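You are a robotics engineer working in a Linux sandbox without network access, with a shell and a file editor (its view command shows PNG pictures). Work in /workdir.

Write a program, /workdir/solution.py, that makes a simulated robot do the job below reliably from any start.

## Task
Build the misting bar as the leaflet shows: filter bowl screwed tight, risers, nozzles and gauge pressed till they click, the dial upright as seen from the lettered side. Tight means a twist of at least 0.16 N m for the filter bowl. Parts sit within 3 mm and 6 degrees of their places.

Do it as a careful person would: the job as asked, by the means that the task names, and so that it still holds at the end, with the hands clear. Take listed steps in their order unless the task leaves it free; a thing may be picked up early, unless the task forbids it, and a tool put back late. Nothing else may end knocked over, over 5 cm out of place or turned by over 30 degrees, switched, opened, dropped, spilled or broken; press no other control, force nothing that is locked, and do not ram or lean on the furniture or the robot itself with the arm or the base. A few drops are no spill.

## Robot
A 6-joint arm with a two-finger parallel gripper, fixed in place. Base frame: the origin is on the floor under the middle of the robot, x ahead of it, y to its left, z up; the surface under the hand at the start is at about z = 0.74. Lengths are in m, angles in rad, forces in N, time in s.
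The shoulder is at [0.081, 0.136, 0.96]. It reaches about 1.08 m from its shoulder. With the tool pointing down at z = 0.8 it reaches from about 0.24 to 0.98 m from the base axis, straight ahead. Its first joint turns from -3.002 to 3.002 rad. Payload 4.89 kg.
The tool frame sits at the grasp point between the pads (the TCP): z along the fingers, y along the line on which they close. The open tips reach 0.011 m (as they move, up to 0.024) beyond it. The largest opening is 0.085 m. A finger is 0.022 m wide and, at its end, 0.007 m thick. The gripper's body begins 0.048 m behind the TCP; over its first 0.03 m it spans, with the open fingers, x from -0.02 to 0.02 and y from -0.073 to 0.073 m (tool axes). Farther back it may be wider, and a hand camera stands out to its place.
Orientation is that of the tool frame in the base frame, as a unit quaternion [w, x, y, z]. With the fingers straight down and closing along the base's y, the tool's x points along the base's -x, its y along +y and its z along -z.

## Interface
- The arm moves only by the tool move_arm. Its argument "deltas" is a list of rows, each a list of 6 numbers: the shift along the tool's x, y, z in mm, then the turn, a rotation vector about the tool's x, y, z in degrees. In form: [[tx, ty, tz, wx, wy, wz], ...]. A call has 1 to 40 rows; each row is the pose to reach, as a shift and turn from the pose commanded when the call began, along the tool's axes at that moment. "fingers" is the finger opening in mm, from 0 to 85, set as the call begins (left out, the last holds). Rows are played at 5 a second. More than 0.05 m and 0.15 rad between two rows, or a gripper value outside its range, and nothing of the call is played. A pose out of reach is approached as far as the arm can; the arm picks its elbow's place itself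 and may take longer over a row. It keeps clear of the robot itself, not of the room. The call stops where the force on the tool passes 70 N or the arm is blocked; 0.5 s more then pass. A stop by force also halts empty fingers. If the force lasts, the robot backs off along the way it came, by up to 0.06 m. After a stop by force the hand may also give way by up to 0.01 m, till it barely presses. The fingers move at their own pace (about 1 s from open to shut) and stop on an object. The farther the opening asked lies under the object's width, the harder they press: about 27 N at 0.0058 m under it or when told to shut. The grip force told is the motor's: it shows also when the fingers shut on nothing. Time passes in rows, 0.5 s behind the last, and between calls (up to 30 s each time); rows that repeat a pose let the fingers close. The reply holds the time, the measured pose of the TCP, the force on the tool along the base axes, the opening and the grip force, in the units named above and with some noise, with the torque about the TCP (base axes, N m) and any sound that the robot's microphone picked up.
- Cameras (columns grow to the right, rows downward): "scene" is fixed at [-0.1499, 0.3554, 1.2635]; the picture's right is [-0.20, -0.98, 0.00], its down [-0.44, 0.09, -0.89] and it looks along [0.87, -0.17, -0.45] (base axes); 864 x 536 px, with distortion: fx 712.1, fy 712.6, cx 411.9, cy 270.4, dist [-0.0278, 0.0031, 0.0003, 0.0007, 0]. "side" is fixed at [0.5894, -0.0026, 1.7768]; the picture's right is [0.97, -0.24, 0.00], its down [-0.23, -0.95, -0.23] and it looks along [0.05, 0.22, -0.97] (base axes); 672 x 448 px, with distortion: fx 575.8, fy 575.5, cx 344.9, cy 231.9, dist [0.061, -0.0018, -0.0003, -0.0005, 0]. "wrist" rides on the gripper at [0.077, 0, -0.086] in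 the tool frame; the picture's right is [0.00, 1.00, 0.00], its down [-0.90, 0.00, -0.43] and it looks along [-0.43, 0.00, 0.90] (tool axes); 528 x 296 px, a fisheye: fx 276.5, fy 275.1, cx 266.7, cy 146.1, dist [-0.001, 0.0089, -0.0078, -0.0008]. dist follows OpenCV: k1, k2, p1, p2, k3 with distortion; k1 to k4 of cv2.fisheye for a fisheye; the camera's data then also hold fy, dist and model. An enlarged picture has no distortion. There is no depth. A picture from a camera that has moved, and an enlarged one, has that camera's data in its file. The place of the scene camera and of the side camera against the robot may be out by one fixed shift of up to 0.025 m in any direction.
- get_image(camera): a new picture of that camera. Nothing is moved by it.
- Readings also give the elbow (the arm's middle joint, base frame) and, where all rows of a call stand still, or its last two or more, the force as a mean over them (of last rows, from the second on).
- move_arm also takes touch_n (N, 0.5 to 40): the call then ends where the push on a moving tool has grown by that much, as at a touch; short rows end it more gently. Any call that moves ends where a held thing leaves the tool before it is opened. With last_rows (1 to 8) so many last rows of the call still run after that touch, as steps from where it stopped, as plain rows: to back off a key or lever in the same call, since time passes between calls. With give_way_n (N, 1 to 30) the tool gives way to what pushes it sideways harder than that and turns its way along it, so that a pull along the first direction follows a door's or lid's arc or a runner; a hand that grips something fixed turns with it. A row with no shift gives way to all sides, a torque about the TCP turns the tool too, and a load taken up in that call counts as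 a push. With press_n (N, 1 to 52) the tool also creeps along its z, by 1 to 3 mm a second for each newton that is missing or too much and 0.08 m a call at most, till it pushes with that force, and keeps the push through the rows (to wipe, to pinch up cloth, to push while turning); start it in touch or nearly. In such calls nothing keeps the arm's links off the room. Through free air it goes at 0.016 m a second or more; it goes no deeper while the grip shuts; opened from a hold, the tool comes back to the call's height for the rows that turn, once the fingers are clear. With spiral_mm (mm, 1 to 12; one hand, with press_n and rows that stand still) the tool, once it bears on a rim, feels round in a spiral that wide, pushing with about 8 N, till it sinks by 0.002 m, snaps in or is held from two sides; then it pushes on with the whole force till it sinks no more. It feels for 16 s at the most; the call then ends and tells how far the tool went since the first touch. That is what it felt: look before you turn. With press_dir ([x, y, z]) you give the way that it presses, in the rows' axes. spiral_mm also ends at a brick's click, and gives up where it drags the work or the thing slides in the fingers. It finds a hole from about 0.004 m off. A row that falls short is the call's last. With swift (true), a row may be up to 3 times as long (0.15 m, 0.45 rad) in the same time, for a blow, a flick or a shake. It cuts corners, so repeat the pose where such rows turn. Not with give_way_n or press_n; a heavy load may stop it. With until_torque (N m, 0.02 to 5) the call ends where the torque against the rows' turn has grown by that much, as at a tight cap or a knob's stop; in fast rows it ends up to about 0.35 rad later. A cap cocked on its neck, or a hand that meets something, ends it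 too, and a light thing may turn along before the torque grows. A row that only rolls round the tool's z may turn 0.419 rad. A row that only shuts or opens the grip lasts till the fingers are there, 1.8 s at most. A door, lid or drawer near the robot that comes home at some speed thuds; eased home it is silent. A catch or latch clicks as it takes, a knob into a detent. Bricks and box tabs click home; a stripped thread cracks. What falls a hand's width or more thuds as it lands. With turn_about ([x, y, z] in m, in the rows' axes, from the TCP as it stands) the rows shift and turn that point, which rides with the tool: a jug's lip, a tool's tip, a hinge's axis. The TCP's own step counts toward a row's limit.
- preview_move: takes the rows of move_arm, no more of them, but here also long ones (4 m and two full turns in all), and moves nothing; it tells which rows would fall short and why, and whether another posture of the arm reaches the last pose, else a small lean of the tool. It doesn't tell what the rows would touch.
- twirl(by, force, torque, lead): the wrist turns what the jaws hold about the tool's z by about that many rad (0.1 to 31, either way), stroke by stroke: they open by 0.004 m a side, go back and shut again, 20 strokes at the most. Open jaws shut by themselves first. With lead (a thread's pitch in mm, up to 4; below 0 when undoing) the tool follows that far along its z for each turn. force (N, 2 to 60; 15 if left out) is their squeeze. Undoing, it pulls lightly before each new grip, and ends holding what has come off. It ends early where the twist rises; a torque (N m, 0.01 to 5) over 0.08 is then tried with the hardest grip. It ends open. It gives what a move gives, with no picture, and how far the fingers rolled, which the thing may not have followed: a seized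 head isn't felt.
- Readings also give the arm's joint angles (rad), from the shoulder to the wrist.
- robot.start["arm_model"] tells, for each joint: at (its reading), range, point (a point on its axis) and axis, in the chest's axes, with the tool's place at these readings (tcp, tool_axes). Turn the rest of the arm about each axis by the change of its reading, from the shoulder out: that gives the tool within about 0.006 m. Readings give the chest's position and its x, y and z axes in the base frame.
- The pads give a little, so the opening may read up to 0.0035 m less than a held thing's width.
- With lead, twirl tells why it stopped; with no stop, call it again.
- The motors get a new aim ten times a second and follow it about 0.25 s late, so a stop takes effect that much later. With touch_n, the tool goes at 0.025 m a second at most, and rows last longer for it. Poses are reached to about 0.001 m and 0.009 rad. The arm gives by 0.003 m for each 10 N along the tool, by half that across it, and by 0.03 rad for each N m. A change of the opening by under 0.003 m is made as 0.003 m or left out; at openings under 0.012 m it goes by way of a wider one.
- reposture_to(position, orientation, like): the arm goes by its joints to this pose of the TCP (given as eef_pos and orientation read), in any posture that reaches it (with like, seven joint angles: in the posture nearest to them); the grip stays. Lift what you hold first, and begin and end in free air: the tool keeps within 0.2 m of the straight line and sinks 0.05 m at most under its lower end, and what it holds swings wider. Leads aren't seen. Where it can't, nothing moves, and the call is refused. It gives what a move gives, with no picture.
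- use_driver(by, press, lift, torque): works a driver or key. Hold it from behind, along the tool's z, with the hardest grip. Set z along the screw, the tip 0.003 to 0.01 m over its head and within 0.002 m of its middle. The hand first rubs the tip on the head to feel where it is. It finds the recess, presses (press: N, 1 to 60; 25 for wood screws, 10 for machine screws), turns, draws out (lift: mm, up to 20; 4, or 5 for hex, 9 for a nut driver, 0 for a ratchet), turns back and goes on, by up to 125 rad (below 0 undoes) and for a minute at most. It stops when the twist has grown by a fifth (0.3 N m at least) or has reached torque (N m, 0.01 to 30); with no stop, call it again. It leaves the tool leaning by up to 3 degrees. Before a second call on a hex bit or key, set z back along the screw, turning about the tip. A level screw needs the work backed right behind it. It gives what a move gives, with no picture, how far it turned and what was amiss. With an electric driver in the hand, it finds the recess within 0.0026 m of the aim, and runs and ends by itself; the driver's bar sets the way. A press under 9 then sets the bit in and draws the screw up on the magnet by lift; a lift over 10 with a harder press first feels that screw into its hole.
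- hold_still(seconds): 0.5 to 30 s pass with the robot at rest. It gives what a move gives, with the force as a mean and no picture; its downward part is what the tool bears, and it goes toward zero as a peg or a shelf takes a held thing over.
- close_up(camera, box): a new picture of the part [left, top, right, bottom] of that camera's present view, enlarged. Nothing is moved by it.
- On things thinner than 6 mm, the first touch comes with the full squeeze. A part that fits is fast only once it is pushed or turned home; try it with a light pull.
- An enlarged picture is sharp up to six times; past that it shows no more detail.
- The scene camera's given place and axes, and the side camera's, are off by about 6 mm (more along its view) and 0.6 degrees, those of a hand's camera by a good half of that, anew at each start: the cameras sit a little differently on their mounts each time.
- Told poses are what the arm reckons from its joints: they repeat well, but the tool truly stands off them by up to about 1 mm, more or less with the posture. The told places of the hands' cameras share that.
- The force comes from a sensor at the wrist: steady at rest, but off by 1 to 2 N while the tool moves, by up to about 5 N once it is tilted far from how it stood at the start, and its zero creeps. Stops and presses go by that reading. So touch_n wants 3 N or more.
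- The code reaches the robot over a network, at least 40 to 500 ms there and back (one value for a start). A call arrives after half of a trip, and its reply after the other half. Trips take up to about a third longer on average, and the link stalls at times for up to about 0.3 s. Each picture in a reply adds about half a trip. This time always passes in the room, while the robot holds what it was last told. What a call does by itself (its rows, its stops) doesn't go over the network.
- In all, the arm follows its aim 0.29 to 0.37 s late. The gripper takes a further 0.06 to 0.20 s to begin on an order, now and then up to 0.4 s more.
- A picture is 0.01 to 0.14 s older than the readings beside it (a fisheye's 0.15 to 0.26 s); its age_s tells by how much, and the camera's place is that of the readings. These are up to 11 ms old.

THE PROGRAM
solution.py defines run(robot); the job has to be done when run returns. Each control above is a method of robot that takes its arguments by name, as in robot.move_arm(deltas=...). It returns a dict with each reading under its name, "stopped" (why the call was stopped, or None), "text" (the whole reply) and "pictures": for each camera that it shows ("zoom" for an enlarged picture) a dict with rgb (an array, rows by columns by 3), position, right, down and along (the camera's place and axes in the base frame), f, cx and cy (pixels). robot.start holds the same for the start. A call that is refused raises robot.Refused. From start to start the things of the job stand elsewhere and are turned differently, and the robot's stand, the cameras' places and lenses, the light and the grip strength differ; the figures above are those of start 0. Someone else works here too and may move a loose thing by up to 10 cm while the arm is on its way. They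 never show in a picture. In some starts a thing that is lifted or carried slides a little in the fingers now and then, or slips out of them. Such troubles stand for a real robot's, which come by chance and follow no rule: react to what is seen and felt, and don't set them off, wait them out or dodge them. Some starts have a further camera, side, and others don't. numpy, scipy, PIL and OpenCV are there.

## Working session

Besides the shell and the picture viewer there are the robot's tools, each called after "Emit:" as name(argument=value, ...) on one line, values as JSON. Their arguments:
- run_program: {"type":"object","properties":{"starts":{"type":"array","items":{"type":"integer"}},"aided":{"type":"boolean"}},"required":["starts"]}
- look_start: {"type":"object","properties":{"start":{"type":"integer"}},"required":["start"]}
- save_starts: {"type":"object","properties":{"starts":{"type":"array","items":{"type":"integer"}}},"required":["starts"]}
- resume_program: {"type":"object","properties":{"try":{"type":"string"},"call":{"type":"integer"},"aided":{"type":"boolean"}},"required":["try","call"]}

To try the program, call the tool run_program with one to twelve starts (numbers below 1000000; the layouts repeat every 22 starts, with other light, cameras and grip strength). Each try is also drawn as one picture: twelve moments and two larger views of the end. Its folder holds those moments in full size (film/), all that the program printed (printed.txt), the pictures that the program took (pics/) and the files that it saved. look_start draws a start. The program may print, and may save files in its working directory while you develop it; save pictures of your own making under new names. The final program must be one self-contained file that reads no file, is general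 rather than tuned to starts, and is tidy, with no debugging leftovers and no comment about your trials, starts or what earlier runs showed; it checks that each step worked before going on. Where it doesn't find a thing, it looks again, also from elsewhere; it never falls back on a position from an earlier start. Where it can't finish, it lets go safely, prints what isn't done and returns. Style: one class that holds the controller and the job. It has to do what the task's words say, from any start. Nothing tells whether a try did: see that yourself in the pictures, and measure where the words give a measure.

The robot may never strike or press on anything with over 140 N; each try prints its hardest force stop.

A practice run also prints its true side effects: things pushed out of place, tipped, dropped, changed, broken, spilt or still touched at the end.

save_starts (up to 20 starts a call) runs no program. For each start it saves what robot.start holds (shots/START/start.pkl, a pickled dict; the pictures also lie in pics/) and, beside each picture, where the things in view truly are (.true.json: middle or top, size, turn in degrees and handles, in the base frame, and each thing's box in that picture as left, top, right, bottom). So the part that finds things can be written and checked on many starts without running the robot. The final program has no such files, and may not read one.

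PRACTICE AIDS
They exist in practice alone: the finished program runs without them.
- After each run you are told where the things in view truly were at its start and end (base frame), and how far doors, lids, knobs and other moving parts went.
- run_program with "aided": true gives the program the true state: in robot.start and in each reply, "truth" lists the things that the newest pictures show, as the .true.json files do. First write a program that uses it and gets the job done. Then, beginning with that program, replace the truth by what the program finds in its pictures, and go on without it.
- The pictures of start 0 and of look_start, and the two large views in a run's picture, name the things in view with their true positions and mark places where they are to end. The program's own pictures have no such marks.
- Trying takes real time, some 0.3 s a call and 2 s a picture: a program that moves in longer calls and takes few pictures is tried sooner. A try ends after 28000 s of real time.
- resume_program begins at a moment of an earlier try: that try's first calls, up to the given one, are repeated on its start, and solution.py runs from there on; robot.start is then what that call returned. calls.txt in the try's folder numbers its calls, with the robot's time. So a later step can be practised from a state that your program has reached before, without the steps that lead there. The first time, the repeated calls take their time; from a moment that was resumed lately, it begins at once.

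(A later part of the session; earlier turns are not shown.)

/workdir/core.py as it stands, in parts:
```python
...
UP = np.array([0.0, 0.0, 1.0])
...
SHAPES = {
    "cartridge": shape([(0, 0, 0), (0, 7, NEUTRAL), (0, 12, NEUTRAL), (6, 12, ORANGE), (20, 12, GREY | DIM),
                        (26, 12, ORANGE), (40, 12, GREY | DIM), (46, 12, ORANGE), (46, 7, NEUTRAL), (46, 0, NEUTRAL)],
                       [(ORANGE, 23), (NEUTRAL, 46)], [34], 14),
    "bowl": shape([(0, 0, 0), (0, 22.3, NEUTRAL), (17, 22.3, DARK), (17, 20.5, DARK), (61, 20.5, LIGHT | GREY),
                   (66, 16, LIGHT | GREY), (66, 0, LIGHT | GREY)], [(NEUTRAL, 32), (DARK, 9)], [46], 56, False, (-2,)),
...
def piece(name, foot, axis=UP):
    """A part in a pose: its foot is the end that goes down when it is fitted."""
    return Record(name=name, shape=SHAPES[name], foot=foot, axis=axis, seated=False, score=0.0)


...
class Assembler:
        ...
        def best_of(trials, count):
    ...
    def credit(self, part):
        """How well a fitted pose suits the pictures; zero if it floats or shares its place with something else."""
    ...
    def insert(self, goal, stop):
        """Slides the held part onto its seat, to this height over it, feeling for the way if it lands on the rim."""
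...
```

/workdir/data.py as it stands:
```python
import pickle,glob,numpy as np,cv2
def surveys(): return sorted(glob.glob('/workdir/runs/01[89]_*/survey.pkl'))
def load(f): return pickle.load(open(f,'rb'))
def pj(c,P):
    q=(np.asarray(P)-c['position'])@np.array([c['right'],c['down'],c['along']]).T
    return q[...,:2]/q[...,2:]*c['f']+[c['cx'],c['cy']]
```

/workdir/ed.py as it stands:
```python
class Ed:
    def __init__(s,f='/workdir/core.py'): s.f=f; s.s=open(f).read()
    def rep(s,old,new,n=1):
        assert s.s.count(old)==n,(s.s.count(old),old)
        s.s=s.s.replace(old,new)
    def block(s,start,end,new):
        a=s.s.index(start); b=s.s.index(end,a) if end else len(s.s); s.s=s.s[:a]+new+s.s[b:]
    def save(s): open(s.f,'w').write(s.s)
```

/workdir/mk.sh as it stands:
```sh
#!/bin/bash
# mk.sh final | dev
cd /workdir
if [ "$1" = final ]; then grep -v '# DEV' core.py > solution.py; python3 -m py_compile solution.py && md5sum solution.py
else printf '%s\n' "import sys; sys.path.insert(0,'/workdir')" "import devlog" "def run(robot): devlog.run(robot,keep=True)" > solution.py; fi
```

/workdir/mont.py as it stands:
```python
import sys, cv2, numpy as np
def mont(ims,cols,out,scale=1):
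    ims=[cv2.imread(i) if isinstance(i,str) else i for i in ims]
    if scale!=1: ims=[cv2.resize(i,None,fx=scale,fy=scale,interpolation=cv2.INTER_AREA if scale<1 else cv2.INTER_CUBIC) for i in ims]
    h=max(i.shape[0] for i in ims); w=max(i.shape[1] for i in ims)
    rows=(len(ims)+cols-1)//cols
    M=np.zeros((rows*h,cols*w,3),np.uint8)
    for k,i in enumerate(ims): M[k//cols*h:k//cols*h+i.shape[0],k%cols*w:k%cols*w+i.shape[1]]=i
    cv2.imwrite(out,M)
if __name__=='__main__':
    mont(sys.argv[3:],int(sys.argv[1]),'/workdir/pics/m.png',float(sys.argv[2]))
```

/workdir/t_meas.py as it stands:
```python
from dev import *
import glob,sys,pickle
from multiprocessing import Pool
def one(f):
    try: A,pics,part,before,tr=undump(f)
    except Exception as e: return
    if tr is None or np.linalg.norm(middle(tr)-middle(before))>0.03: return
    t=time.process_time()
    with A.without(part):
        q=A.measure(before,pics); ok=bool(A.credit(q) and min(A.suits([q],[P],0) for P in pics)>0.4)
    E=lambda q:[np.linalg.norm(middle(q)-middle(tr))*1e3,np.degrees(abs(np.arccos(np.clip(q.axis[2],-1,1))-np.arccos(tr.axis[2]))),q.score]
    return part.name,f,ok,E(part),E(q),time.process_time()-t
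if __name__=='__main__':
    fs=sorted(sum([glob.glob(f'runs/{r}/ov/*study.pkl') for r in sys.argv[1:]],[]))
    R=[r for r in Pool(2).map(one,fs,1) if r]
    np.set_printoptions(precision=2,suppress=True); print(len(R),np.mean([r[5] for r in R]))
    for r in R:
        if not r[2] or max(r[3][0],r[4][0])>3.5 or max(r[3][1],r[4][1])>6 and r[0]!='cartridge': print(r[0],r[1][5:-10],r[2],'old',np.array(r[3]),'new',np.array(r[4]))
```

Emit:
resume_program(try="047_start404", call=344, aided=true)

```text
start 404: the program ran to its end; ended at 1091 s after 113 calls; force stops 0; side effects: none; picture: runs/052_start404/film.png
truly, at the start (base frame, m): nozzle strainer middle [0.486, -0.657, 0.752], turned -19.0 degrees; nozzle strainer middle [0.5, -0.345, 0.752], turned 29.0 degrees; nozzle strainer middle [0.573, -0.655, 0.752], turned -120.0 degrees; nozzle strainer middle [0.687, -0.606, 0.752], turned -129.0 degrees; filter cartridge middle [0.618, -0.577, 0.763], turned 37.0 degrees; blue riser middle [0.45, -0.158, 0.799], turned -90.0 degrees; blue mist nozzle middle [0.695, -0.145, 0.751], turned -139.0 degrees; red riser middle [0.45, -0.054, 0.784], turned -90.0 degrees; red mist nozzle middle [0.551, 0.0, 0.751], turned -98.0 degrees; green riser middle [0.45, -0.106, 0.807], turned -90.0 degrees; green mist nozzle middle [0.569, -0.057, 0.751], turned -140.0 degrees; yellow riser middle [0.45, -0.21, 0.792], turned -90.0 degrees; yellow mist nozzle middle [0.36, -0.313, 0.751], turned 50.0 degrees; pressure gauge middle [0.372, -0.168, 0.761], turned -96.0 degrees; filter bowl middle [0.403, -0.564, 0.762], turned -154.0 degrees
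truly, at the end (base frame, m): nozzle strainer middle [0.486, -0.657, 0.752], turned -19.0 degrees; nozzle strainer middle [0.544, -0.297, 0.762], turned 16.0 degrees; nozzle strainer middle [0.58, -0.344, 0.859], turned 33.0 degrees; nozzle strainer middle [0.58, -0.235, 0.844], turned -114.0 degrees; filter cartridge middle [0.58, -0.466, 0.809], turned 55.0 degrees; blue riser middle [0.58, -0.179, 0.828], turned -75.0 degrees; blue mist nozzle middle [0.695, -0.145, 0.751], turned -139.0 degrees; red riser middle [0.58, -0.234, 0.813], turned -105.0 degrees; red mist nozzle middle [0.551, 0.0, 0.751], turned -98.0 degrees; green riser middle [0.58, -0.289, 0.835], turned -90.0 degrees; green mist nozzle middle [0.569, -0.057, 0.751], turned -140.0 degrees; yellow riser middle [0.58, -0.344, 0.82], turned -75.0 degrees; yellow mist nozzle middle [0.36, -0.313, 0.751], turned 50.0 degrees; pressure gauge middle [0.58, -0.402, 0.799], turned -90.0 degrees; filter bowl middle [0.58, -0.466, 0.809], turned 146.0 degrees; misting manifold middle [0.58, -0.331, 0.77], turned -90.0 degrees
strainer: there is no way to grasp it
calls 457 pics 27 clock 1090 real 229 cpu 71
```

```bash
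cd /workdir; grep -n "INSTALL\|CHECKP" runs/047_start401/log.txt | head -14; cat > solution.py <<'E'
import sys; sys.path.insert(0,'/workdir')
import devlog
class T(devlog.Dev):
    left=0
    def install(s,goal):
        s.left=3; return super().install(goal)
    def bring(s,*a,**k):
        if s.left>0:
            s.left-=1; raise RuntimeError("it sits badly in the fingers")
        return super().bring(*a,**k)
def run(robot):
    devlog.Dev=T
    devlog.run(robot,ck='/workdir/runs/047_start401/ck_269.pkl',keep=True,only=3)
E
```

```text
32:CHECKPOINT 33
33:INSTALL cartridge foot[134.5   0.   46. ] ax[0. 0. 1.] sc0.00
59:CHECKPOINT 50
60:INSTALL bowl foot[134.5   0.   36. ] ax[0. 0. 1.] sc0.00
233:CHECKPOINT 171
234:INSTALL gauge foot[70.5 -0.  38. ] ax[0. 0. 1.] sc0.00
348:CHECKPOINT 251
349:INSTALL red riser foot[-97.6  -0.1  38. ] ax[0. 0. 1.] sc0.00
376:CHECKPOINT 269
377:INSTALL yellow riser foot[12.4 -0.2 38. ] ax[0. 0. 1.] sc0.00
404:CHECKPOINT 287
405:INSTALL blue riser foot[-152.6   -0.1   38. ] ax[0. 0. 1.] sc0.00
551:CHECKPOINT 408
552:INSTALL green riser foot[-42.6  -0.1  38. ] ax[0. 0. 1.] sc0.00
```

Emit:
resume_program(try="047_start401", call=269, aided=true)

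```text
start 401: the program ran to its end; ended at 848 s after 130 calls; force stops 0; side effects: none; picture: runs/053_start401/film.png
truly, at the start (base frame, m): nozzle strainer middle [0.798, 0.641, 0.752], turned -104.0 degrees; nozzle strainer middle [0.684, 0.574, 0.752], turned -176.0 degrees; nozzle strainer middle [0.677, 0.63, 0.752], turned 35.0 degrees; nozzle strainer middle [0.56, 0.652, 0.752], turned -135.0 degrees; filter cartridge middle [0.493, 0.528, 0.763], turned 114.0 degrees; blue riser middle [0.308, 0.6, 0.799], turned 0.0 degrees; blue mist nozzle middle [0.434, 0.538, 0.751], turned 57.0 degrees; red riser middle [0.204, 0.6, 0.784], turned 0.0 degrees; red mist nozzle middle [0.186, 0.694, 0.751], turned 113.0 degrees; green riser middle [0.256, 0.6, 0.807], turned 0.0 degrees; green mist nozzle middle [0.163, 0.532, 0.751], turned 117.0 degrees; yellow riser middle [0.36, 0.6, 0.792], turned 0.0 degrees; yellow mist nozzle middle [0.337, 0.505, 0.751], turned -23.0 degrees; pressure gauge middle [0.501, 0.832, 0.761], turned -25.0 degrees; filter bowl middle [0.757, 0.733, 0.762], turned 11.0 degrees
truly, at the end (base frame, m): nozzle strainer middle [0.798, 0.641, 0.752], turned -104.0 degrees; nozzle strainer middle [0.684, 0.574, 0.752], turned -176.0 degrees; nozzle strainer middle [0.677, 0.63, 0.752], turned 35.0 degrees; nozzle strainer middle [0.56, 0.652, 0.752], turned -135.0 degrees; filter cartridge middle [0.616, 0.731, 0.809], turned 130.0 degrees; blue riser middle [0.329, 0.73, 0.828], turned -15.0 degrees; blue mist nozzle middle [0.434, 0.538, 0.751], turned 57.0 degrees; red riser middle [0.384, 0.73, 0.813], turned 0.0 degrees; red mist nozzle middle [0.186, 0.694, 0.751], turned 113.0 degrees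; green riser middle [0.439, 0.73, 0.835], turned 0.0 degrees; green mist nozzle middle [0.163, 0.532, 0.751], turned 117.0 degrees; yellow riser middle [0.494, 0.73, 0.82], turned -110.0 degrees; yellow mist nozzle middle [0.337, 0.505, 0.751], turned -23.0 degrees; pressure gauge middle [0.552, 0.73, 0.799], turned 0.0 degrees; filter bowl middle [0.616, 0.73, 0.809], turned 33.0 degrees; misting manifold middle [0.481, 0.73, 0.77], turned 0.0 degrees
yellow riser: it sits badly in the fingers
yellow riser: it sits badly in the fingers
blue riser: it sits badly in the fingers
blue riser: it sits badly in the fingers
green riser: it sits badly in the fingers
green riser: it sits badly in the fingers
calls 399 pics 38 clock 848 real 203 cpu 23
```

```bash
cd /workdir; ./mk.sh dev; export OMP_NUM_THREADS=1; ./sm.sh 053_start401 052_start404; time python3 t_meas.py '047*' '043*' 2>&1 | tail -30
```

```text
== 053_start401
[#277 it sits badly in the fingers] [#277 it sits badly in the fingers] <set_aside#277> [#277 it sits badly in the fingers] <touch_down#277> <R> yris683 [#323 it sits badly in the fingers] [#323 it sits badly in the fingers] <set_aside#323> [#323 it sits badly in the fingers] <touch_down#323> <R> bris84 [#365 it sits badly in the fingers] [#365 it sits badly in the fingers] <set_aside#365> [#365 it sits badly in the fingers] <touch_down#365> <R> gris81
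== 052_start404
<clear_around#347> <roll_free#347> <C#353 18.3 [-16.3 18.3] 0 85> <clear_around#357> <roll_free#357> <C#363 18.9 [-15.9 18.9] 0 85> <clear_around#367> <roll_free#367> <C#373 18.3 [-16.5 18.3] 0 85> <clear_around#377> <roll_free#377> <C#383 19.3 [-15.5 19.3] 0 85> <clear_around#387> <roll_free#387> <C#393 19.7 [-15.5 19.7] 0 85> <clear_around#397> <roll_free#397> <C#403 24.3 [-10.4 24.3] 0 85> <clear_around#407> <roll_free#407> [#413 there is no way to grasp it] <C#414 30.0 [-3.6 30. ] 0 85> <C#430 3.0 [ 30. -16.2] 85 20> str1090
328 0.7385674907560975
green nozzle 043_start1201/ov/0431 True old [2.41 6.81 0.76] new [2.78 5.74 0.69]
red nozzle 043_start1275/ov/0317 True old [8.78 0.   0.81] new [8.79 0.   0.81]
red nozzle 043_start1275/ov/0325 True old [8.78 0.01 0.8 ] new [8.79 0.01 0.8 ]
red nozzle 043_start1275/ov/0336 True old [ 6.6  11.48  0.56] new [ 7.45 44.01  0.68]
red nozzle 043_start1341/ov/0294 True old [2.46 8.66 0.76] new [4.39 3.41 0.7 ]
yellow nozzle 043_start1385/ov/0314 True old [0.71 0.53 0.86] new [0.75 7.23 0.71]
blue riser 047_start401/ov/0337 True old [3.7  0.35 0.45] new [1.41 0.   0.93]
blue riser 047_start401/ov/0349 True old [42.13 89.99  0.55] new [1.33 0.01 0.93]
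strainer 047_start401/ov/0553 True old [10.59  3.14  0.53] new [1.52 0.   0.68]
strainer 047_start401/ov/0560 True old [13.38  4.44  0.54] new [13.38  4.44  0.54]
blue riser 047_start403/ov/0343 False old [12.74 10.73  0.5 ] new [37.1  59.25  0.46]
blue riser 047_start403/ov/0355 True old [10.53  8.91  0.56] new [10.53  8.91  0.56]
blue riser 047_start403/ov/0359 True old [3.99 5.5  0.82] new [3.99 5.5  0.82]
green nozzle 047_start403/ov/0686 True old [ 2.2  46.01  0.61] new [0.81 3.01 0.91]
real	2m22.241s
user	4m29.925s
sys	0m3.113s
```

```bash
cd /workdir; export OMP_NUM_THREADS=1; time python3 t_det.py 0 1 2 3 4 5 6 7 8 9 10 11 2>&1 | tail -40 | cut -c1-220
```

```text
0 racks 2 0.363 -0.267 39 1 15
    yellow nozzle 0.94 3.8mm 5d; bowl 0.53 4.0mm 6d;
1 racks 2 0.363 -0.267 45 1 15
   
2 racks 2 0.363 -0.267 24 1 15
    red nozzle 0.54 5.0mm 94d;
3 racks 2 0.363 -0.267 46 1 15
    blue nozzle 0.82 6.1mm 179d;
4 racks 2 0.363 -0.267 39 1 15
   
5 racks 2 0.363 -0.267 28 1 15
    blue nozzle 0.81 2.3mm 57d;
6 racks 2 0.363 -0.267 63 1 15
    red riser 0.76 3.5mm 0d; red nozzle 0.78 6.5mm 116d; cartridge 0.59 2.3mm 1d;
7 racks 2 0.363 -0.267 25 1 15
    green nozzle 0.58 2.6mm 48d; strainer 0.76 2.8mm 11d;
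8 racks 2 0.36 -0.267 42 1 14
    bowl 0.60 5.1mm 3d;
9 racks 2 0.363 -0.267 26 1 15
   
10 racks 2 0.363 -0.267 23 1 15
   
11 racks 2 0.36 -0.267 55 1 15
    yellow riser 0.86 4.8mm 1d; bowl 0.59 2.4mm 5d; strainer 0.80 0.9mm 9d;
real	7m55.027s
user	7m56.632s
sys	0m3.362s
```

```bash
cd /workdir; export OMP_NUM_THREADS=1; python3 - <<'E'
from ed import Ed
e=Ed()
e.rep('''        lying = [piece(name, point - height * axis, axis) for pitch in SHAPES[name].pitches
                 for axis in np.cos(pitch) * ways + np.sin(pitch) * UP]
        part = max(best_of(standing, 2), best_of(lying, 3), key=self.credit)
''','''        lying = [[piece(name, point - height * axis, axis) for axis in np.cos(pitch) * ways + np.sin(pitch) * UP]
                 for pitch in SHAPES[name].pitches]
        part = max(best_of(standing, 2), *(best_of(trials, 3) for trials in lying), key=self.credit)
''')
e.save()
E
mkdir -p old && cp core_v10.py old/core.py && cp dev.py data.py mont.py t_det.py old/; cat t_det.py; (cd /workdir; python3 t_det.py 0 2 3 5 6 7 > /tmp/new.txt 2>&1 &) ; python3 old/t_det.py 0 2 3 5 6 7 2>&1 | cut -c1-200; sleep 60; cat /tmp/new.txt
```

```text
from dev import *
import sys,pickle
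ims=[]
for i in map(int,sys.argv[1:]):
    A,P,d=scene(i); t=time.time(); A.find_racks(P); A.find_clutter(P); A.find_parts(KIT,P); t1=time.time(); A.map_obstacles(P)
    print(i,'racks',len(A.racks),round(A.table_end,3),round(A.table_front,3),round(t1-t),round(time.time()-t1),len(A.parts))
    T=[p for p in map(truth_part,d['truth']) if p]; out=[]
    for p in A.parts:
        tr=min([q for q in T if q.name==p.name],key=lambda q:np.linalg.norm(middle(q)-middle(p)),default=None)
        e=np.linalg.norm(middle(tr)-middle(p))*1e3 if tr else 999; an=np.degrees(np.arccos(np.clip(tr.axis@p.axis,-1,1))) if tr else 0
        if e>3.5 or an>8 or p.score<0.6: out.append(f'{p.name} {p.score:.2f} {e:.1f}mm {an:.0f}d;')
    print('   ',*out)
    H=((A.distances<0)*np.arange(1,len(A.distances)+1)[:,None,None]).max(0)
    im=cv2.resize(cv2.applyColorMap((H*5).astype(np.uint8),cv2.COLORMAP_JET),None,fx=2,fy=2,interpolation=cv2.INTER_NEAREST)
    for p in A.parts:
        u=[tuple(np.rint((((x-A.origin)@A.axes)[:2]-MAP_CORNER)/CELL).astype(int).tolist()) for x in (p.foot,p.foot+p.axis*p.shape.length)]
        cv2.line(im,u[0],u[1],(255,255,255),int(p.shape.radius*2/CELL))
    cv2.imwrite(f'pics/h{i}.png',im[::-1])
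    A.robot=None; pickle.dump(A,open(f'/tmp/A{i}.pkl','wb'))
0 racks 2 0.363 -0.267 37 1 15
    yellow nozzle 0.94 3.8mm 5d; bowl 0.53 4.0mm 6d;
2 racks 2 0.363 -0.267 28 1 15
   
3 racks 2 0.363 -0.267 53 1 15
    blue nozzle 0.82 6.1mm 179d; yellow nozzle 0.88 1.7mm 10d;
5 racks 2 0.363 -0.267 30 1 15
   
6 racks 2 0.363 -0.267 73 1 15
    red riser 0.76 3.5mm 0d; cartridge 0.59 2.3mm 1d;
7 racks 2 0.363 -0.267 25 1 15
    blue nozzle 0.73 0.8mm 14d; green nozzle 0.58 2.4mm 5d; strainer 0.76 2.8mm 11d;
```

```bash
sleep 30; cat /tmp/new.txt
```

```text
0 racks 2 0.363 -0.267 50 1 15
    yellow nozzle 0.94 3.8mm 5d; bowl 0.53 4.0mm 6d;
2 racks 2 0.363 -0.267 37 1 15
   
3 racks 2 0.363 -0.267 66 1 15
    blue nozzle 0.82 6.1mm 179d; yellow nozzle 0.88 1.7mm 10d;
5 racks 2 0.363 -0.267 41 1 15
    blue nozzle 0.81 2.3mm 57d;
6 racks 2 0.363 -0.267 83 1 15
    red riser 0.76 3.5mm 0d; red nozzle 0.78 6.5mm 116d; cartridge 0.59 2.3mm 1d;
7 racks 2 0.363 -0.267 30 1 15
    blue nozzle 0.73 0.8mm 14d; green nozzle 0.58 2.4mm 5d; strainer 0.76 2.8mm 11d;
```

```bash
cd /workdir; export OMP_NUM_THREADS=1; python3 - <<'E'
from ed import Ed
e=Ed()
e.rep('''        part = max(best_of(standing, 2), *(best_of(trials, 3) for trials in lying), key=self.credit)
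''','''        part = max(best_of(standing, 2), best_of(lying[0], 3), key=self.credit)
        for trials in lying[1:] if self.credit(part) < 0.75 else ():
            rival = best_of(trials, 3)
            part = rival if self.credit(rival) > self.credit(part) + 0.1 else part
''')
e.rep('pitches: the slopes of its axis, in degrees, at which it can lie on the table.','pitches: the slopes of its axis, in degrees, at which it can lie on the table, the usual one first.')
e.save()
E
(python3 t_det.py 0 2 3 5 6 7 > /tmp/new.txt 2>&1 &) ; python3 t_det.py 1 4 8 9 10 11 2>&1 | cut -c1-200; sleep 45; cat /tmp/new.txt; python3 t_meas.py '047*' '043*' 2>&1 | tail -30
```

```text
1 racks 2 0.363 -0.267 70 1 15
   
4 racks 2 0.363 -0.267 43 1 15
   
8 racks 2 0.36 -0.267 33 1 15
    bowl 0.60 5.1mm 3d;
9 racks 2 0.363 -0.267 31 1 15
   
10 racks 2 0.363 -0.267 28 1 15
   
11 racks 2 0.36 -0.267 64 1 15
    yellow riser 0.86 4.8mm 1d; bowl 0.59 2.4mm 5d; strainer 0.80 0.9mm 9d;
0 racks 2 0.363 -0.267 42 1 15
    yellow nozzle 0.94 3.8mm 5d; bowl 0.53 4.0mm 6d;
2 racks 2 0.363 -0.267 29 1 15
   
3 racks 2 0.363 -0.267 56 1 15
    blue nozzle 0.82 6.1mm 179d; yellow nozzle 0.88 1.7mm 10d;
5 racks 2 0.363 -0.267 26 1 15
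   
6 racks 2 0.363 -0.267 81 1 15
    red riser 0.76 3.5mm 0d; cartridge 0.59 2.3mm 1d;
7 racks 2 0.363 -0.267 24 1 15
    blue nozzle 0.73 0.8mm 14d; green nozzle 0.58 2.4mm 5d; strainer 0.76 2.8mm 11d;
328 0.7857438170701219
green nozzle 043_start1201/ov/0431 True old [2.41 6.81 0.76] new [2.78 5.74 0.69]
red nozzle 043_start1275/ov/0317 True old [8.78 0.   0.81] new [8.79 0.   0.81]
red nozzle 043_start1275/ov/0325 True old [8.78 0.01 0.8 ] new [8.79 0.01 0.8 ]
red nozzle 043_start1275/ov/0336 True old [ 6.6  11.48  0.56] new [1.16 0.   0.85]
red nozzle 043_start1341/ov/0294 True old [2.46 8.66 0.76] new [4.39 3.41 0.7 ]
yellow nozzle 043_start1385/ov/0314 True old [0.71 0.53 0.86] new [0.75 7.23 0.71]
blue riser 047_start401/ov/0337 True old [3.7  0.35 0.45] new [1.41 0.   0.93]
blue riser 047_start401/ov/0349 True old [42.13 89.99  0.55] new [1.33 0.01 0.93]
strainer 047_start401/ov/0544 True old [0.73 3.   0.73] new [0.47 8.99 0.68]
strainer 047_start401/ov/0553 True old [10.59  3.14  0.53] new [1.52 0.   0.68]
strainer 047_start401/ov/0560 True old [13.38  4.44  0.54] new [0.93 1.   0.69]
blue riser 047_start403/ov/0343 False old [12.74 10.73  0.5 ] new [37.1  59.25  0.46]
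blue riser 047_start403/ov/0355 True old [10.53  8.91  0.56] new [10.53  8.91  0.56]
blue riser 047_start403/ov/0359 True old [3.99 5.5  0.82] new [3.99 5.5  0.82]
green nozzle 047_start403/ov/0686 True old [ 2.2  46.01  0.61] new [0.81 3.01 0.91]
```

```bash
cd /workdir; cp core.py core_v11.py; grep -n "rival" core.py; awk 'length>120' core.py; python3 -m pyflakes core.py 2>&1 | head; ./mk.sh final; grep -n "DEV\|open(\|pickle\|truth\|import " solution.py; diff <(cat solution_044.py) solution.py | grep -c '^[<>]'
```

```text
854:            rival = best_of(trials, 3)
855:            part = rival if self.credit(rival) > self.credit(part) + 0.1 else part
python3.13: No module named pyflakes
7106f054d28a13dd5883cb2eaafb0b7f  solution.py
2:from contextlib import contextmanager
3:from itertools import product
4:from types import SimpleNamespace as Record
6:import cv2
7:import numpy as np
8:from scipy import ndimage, stats
9:from scipy.spatial.transform import Rotation
220
```

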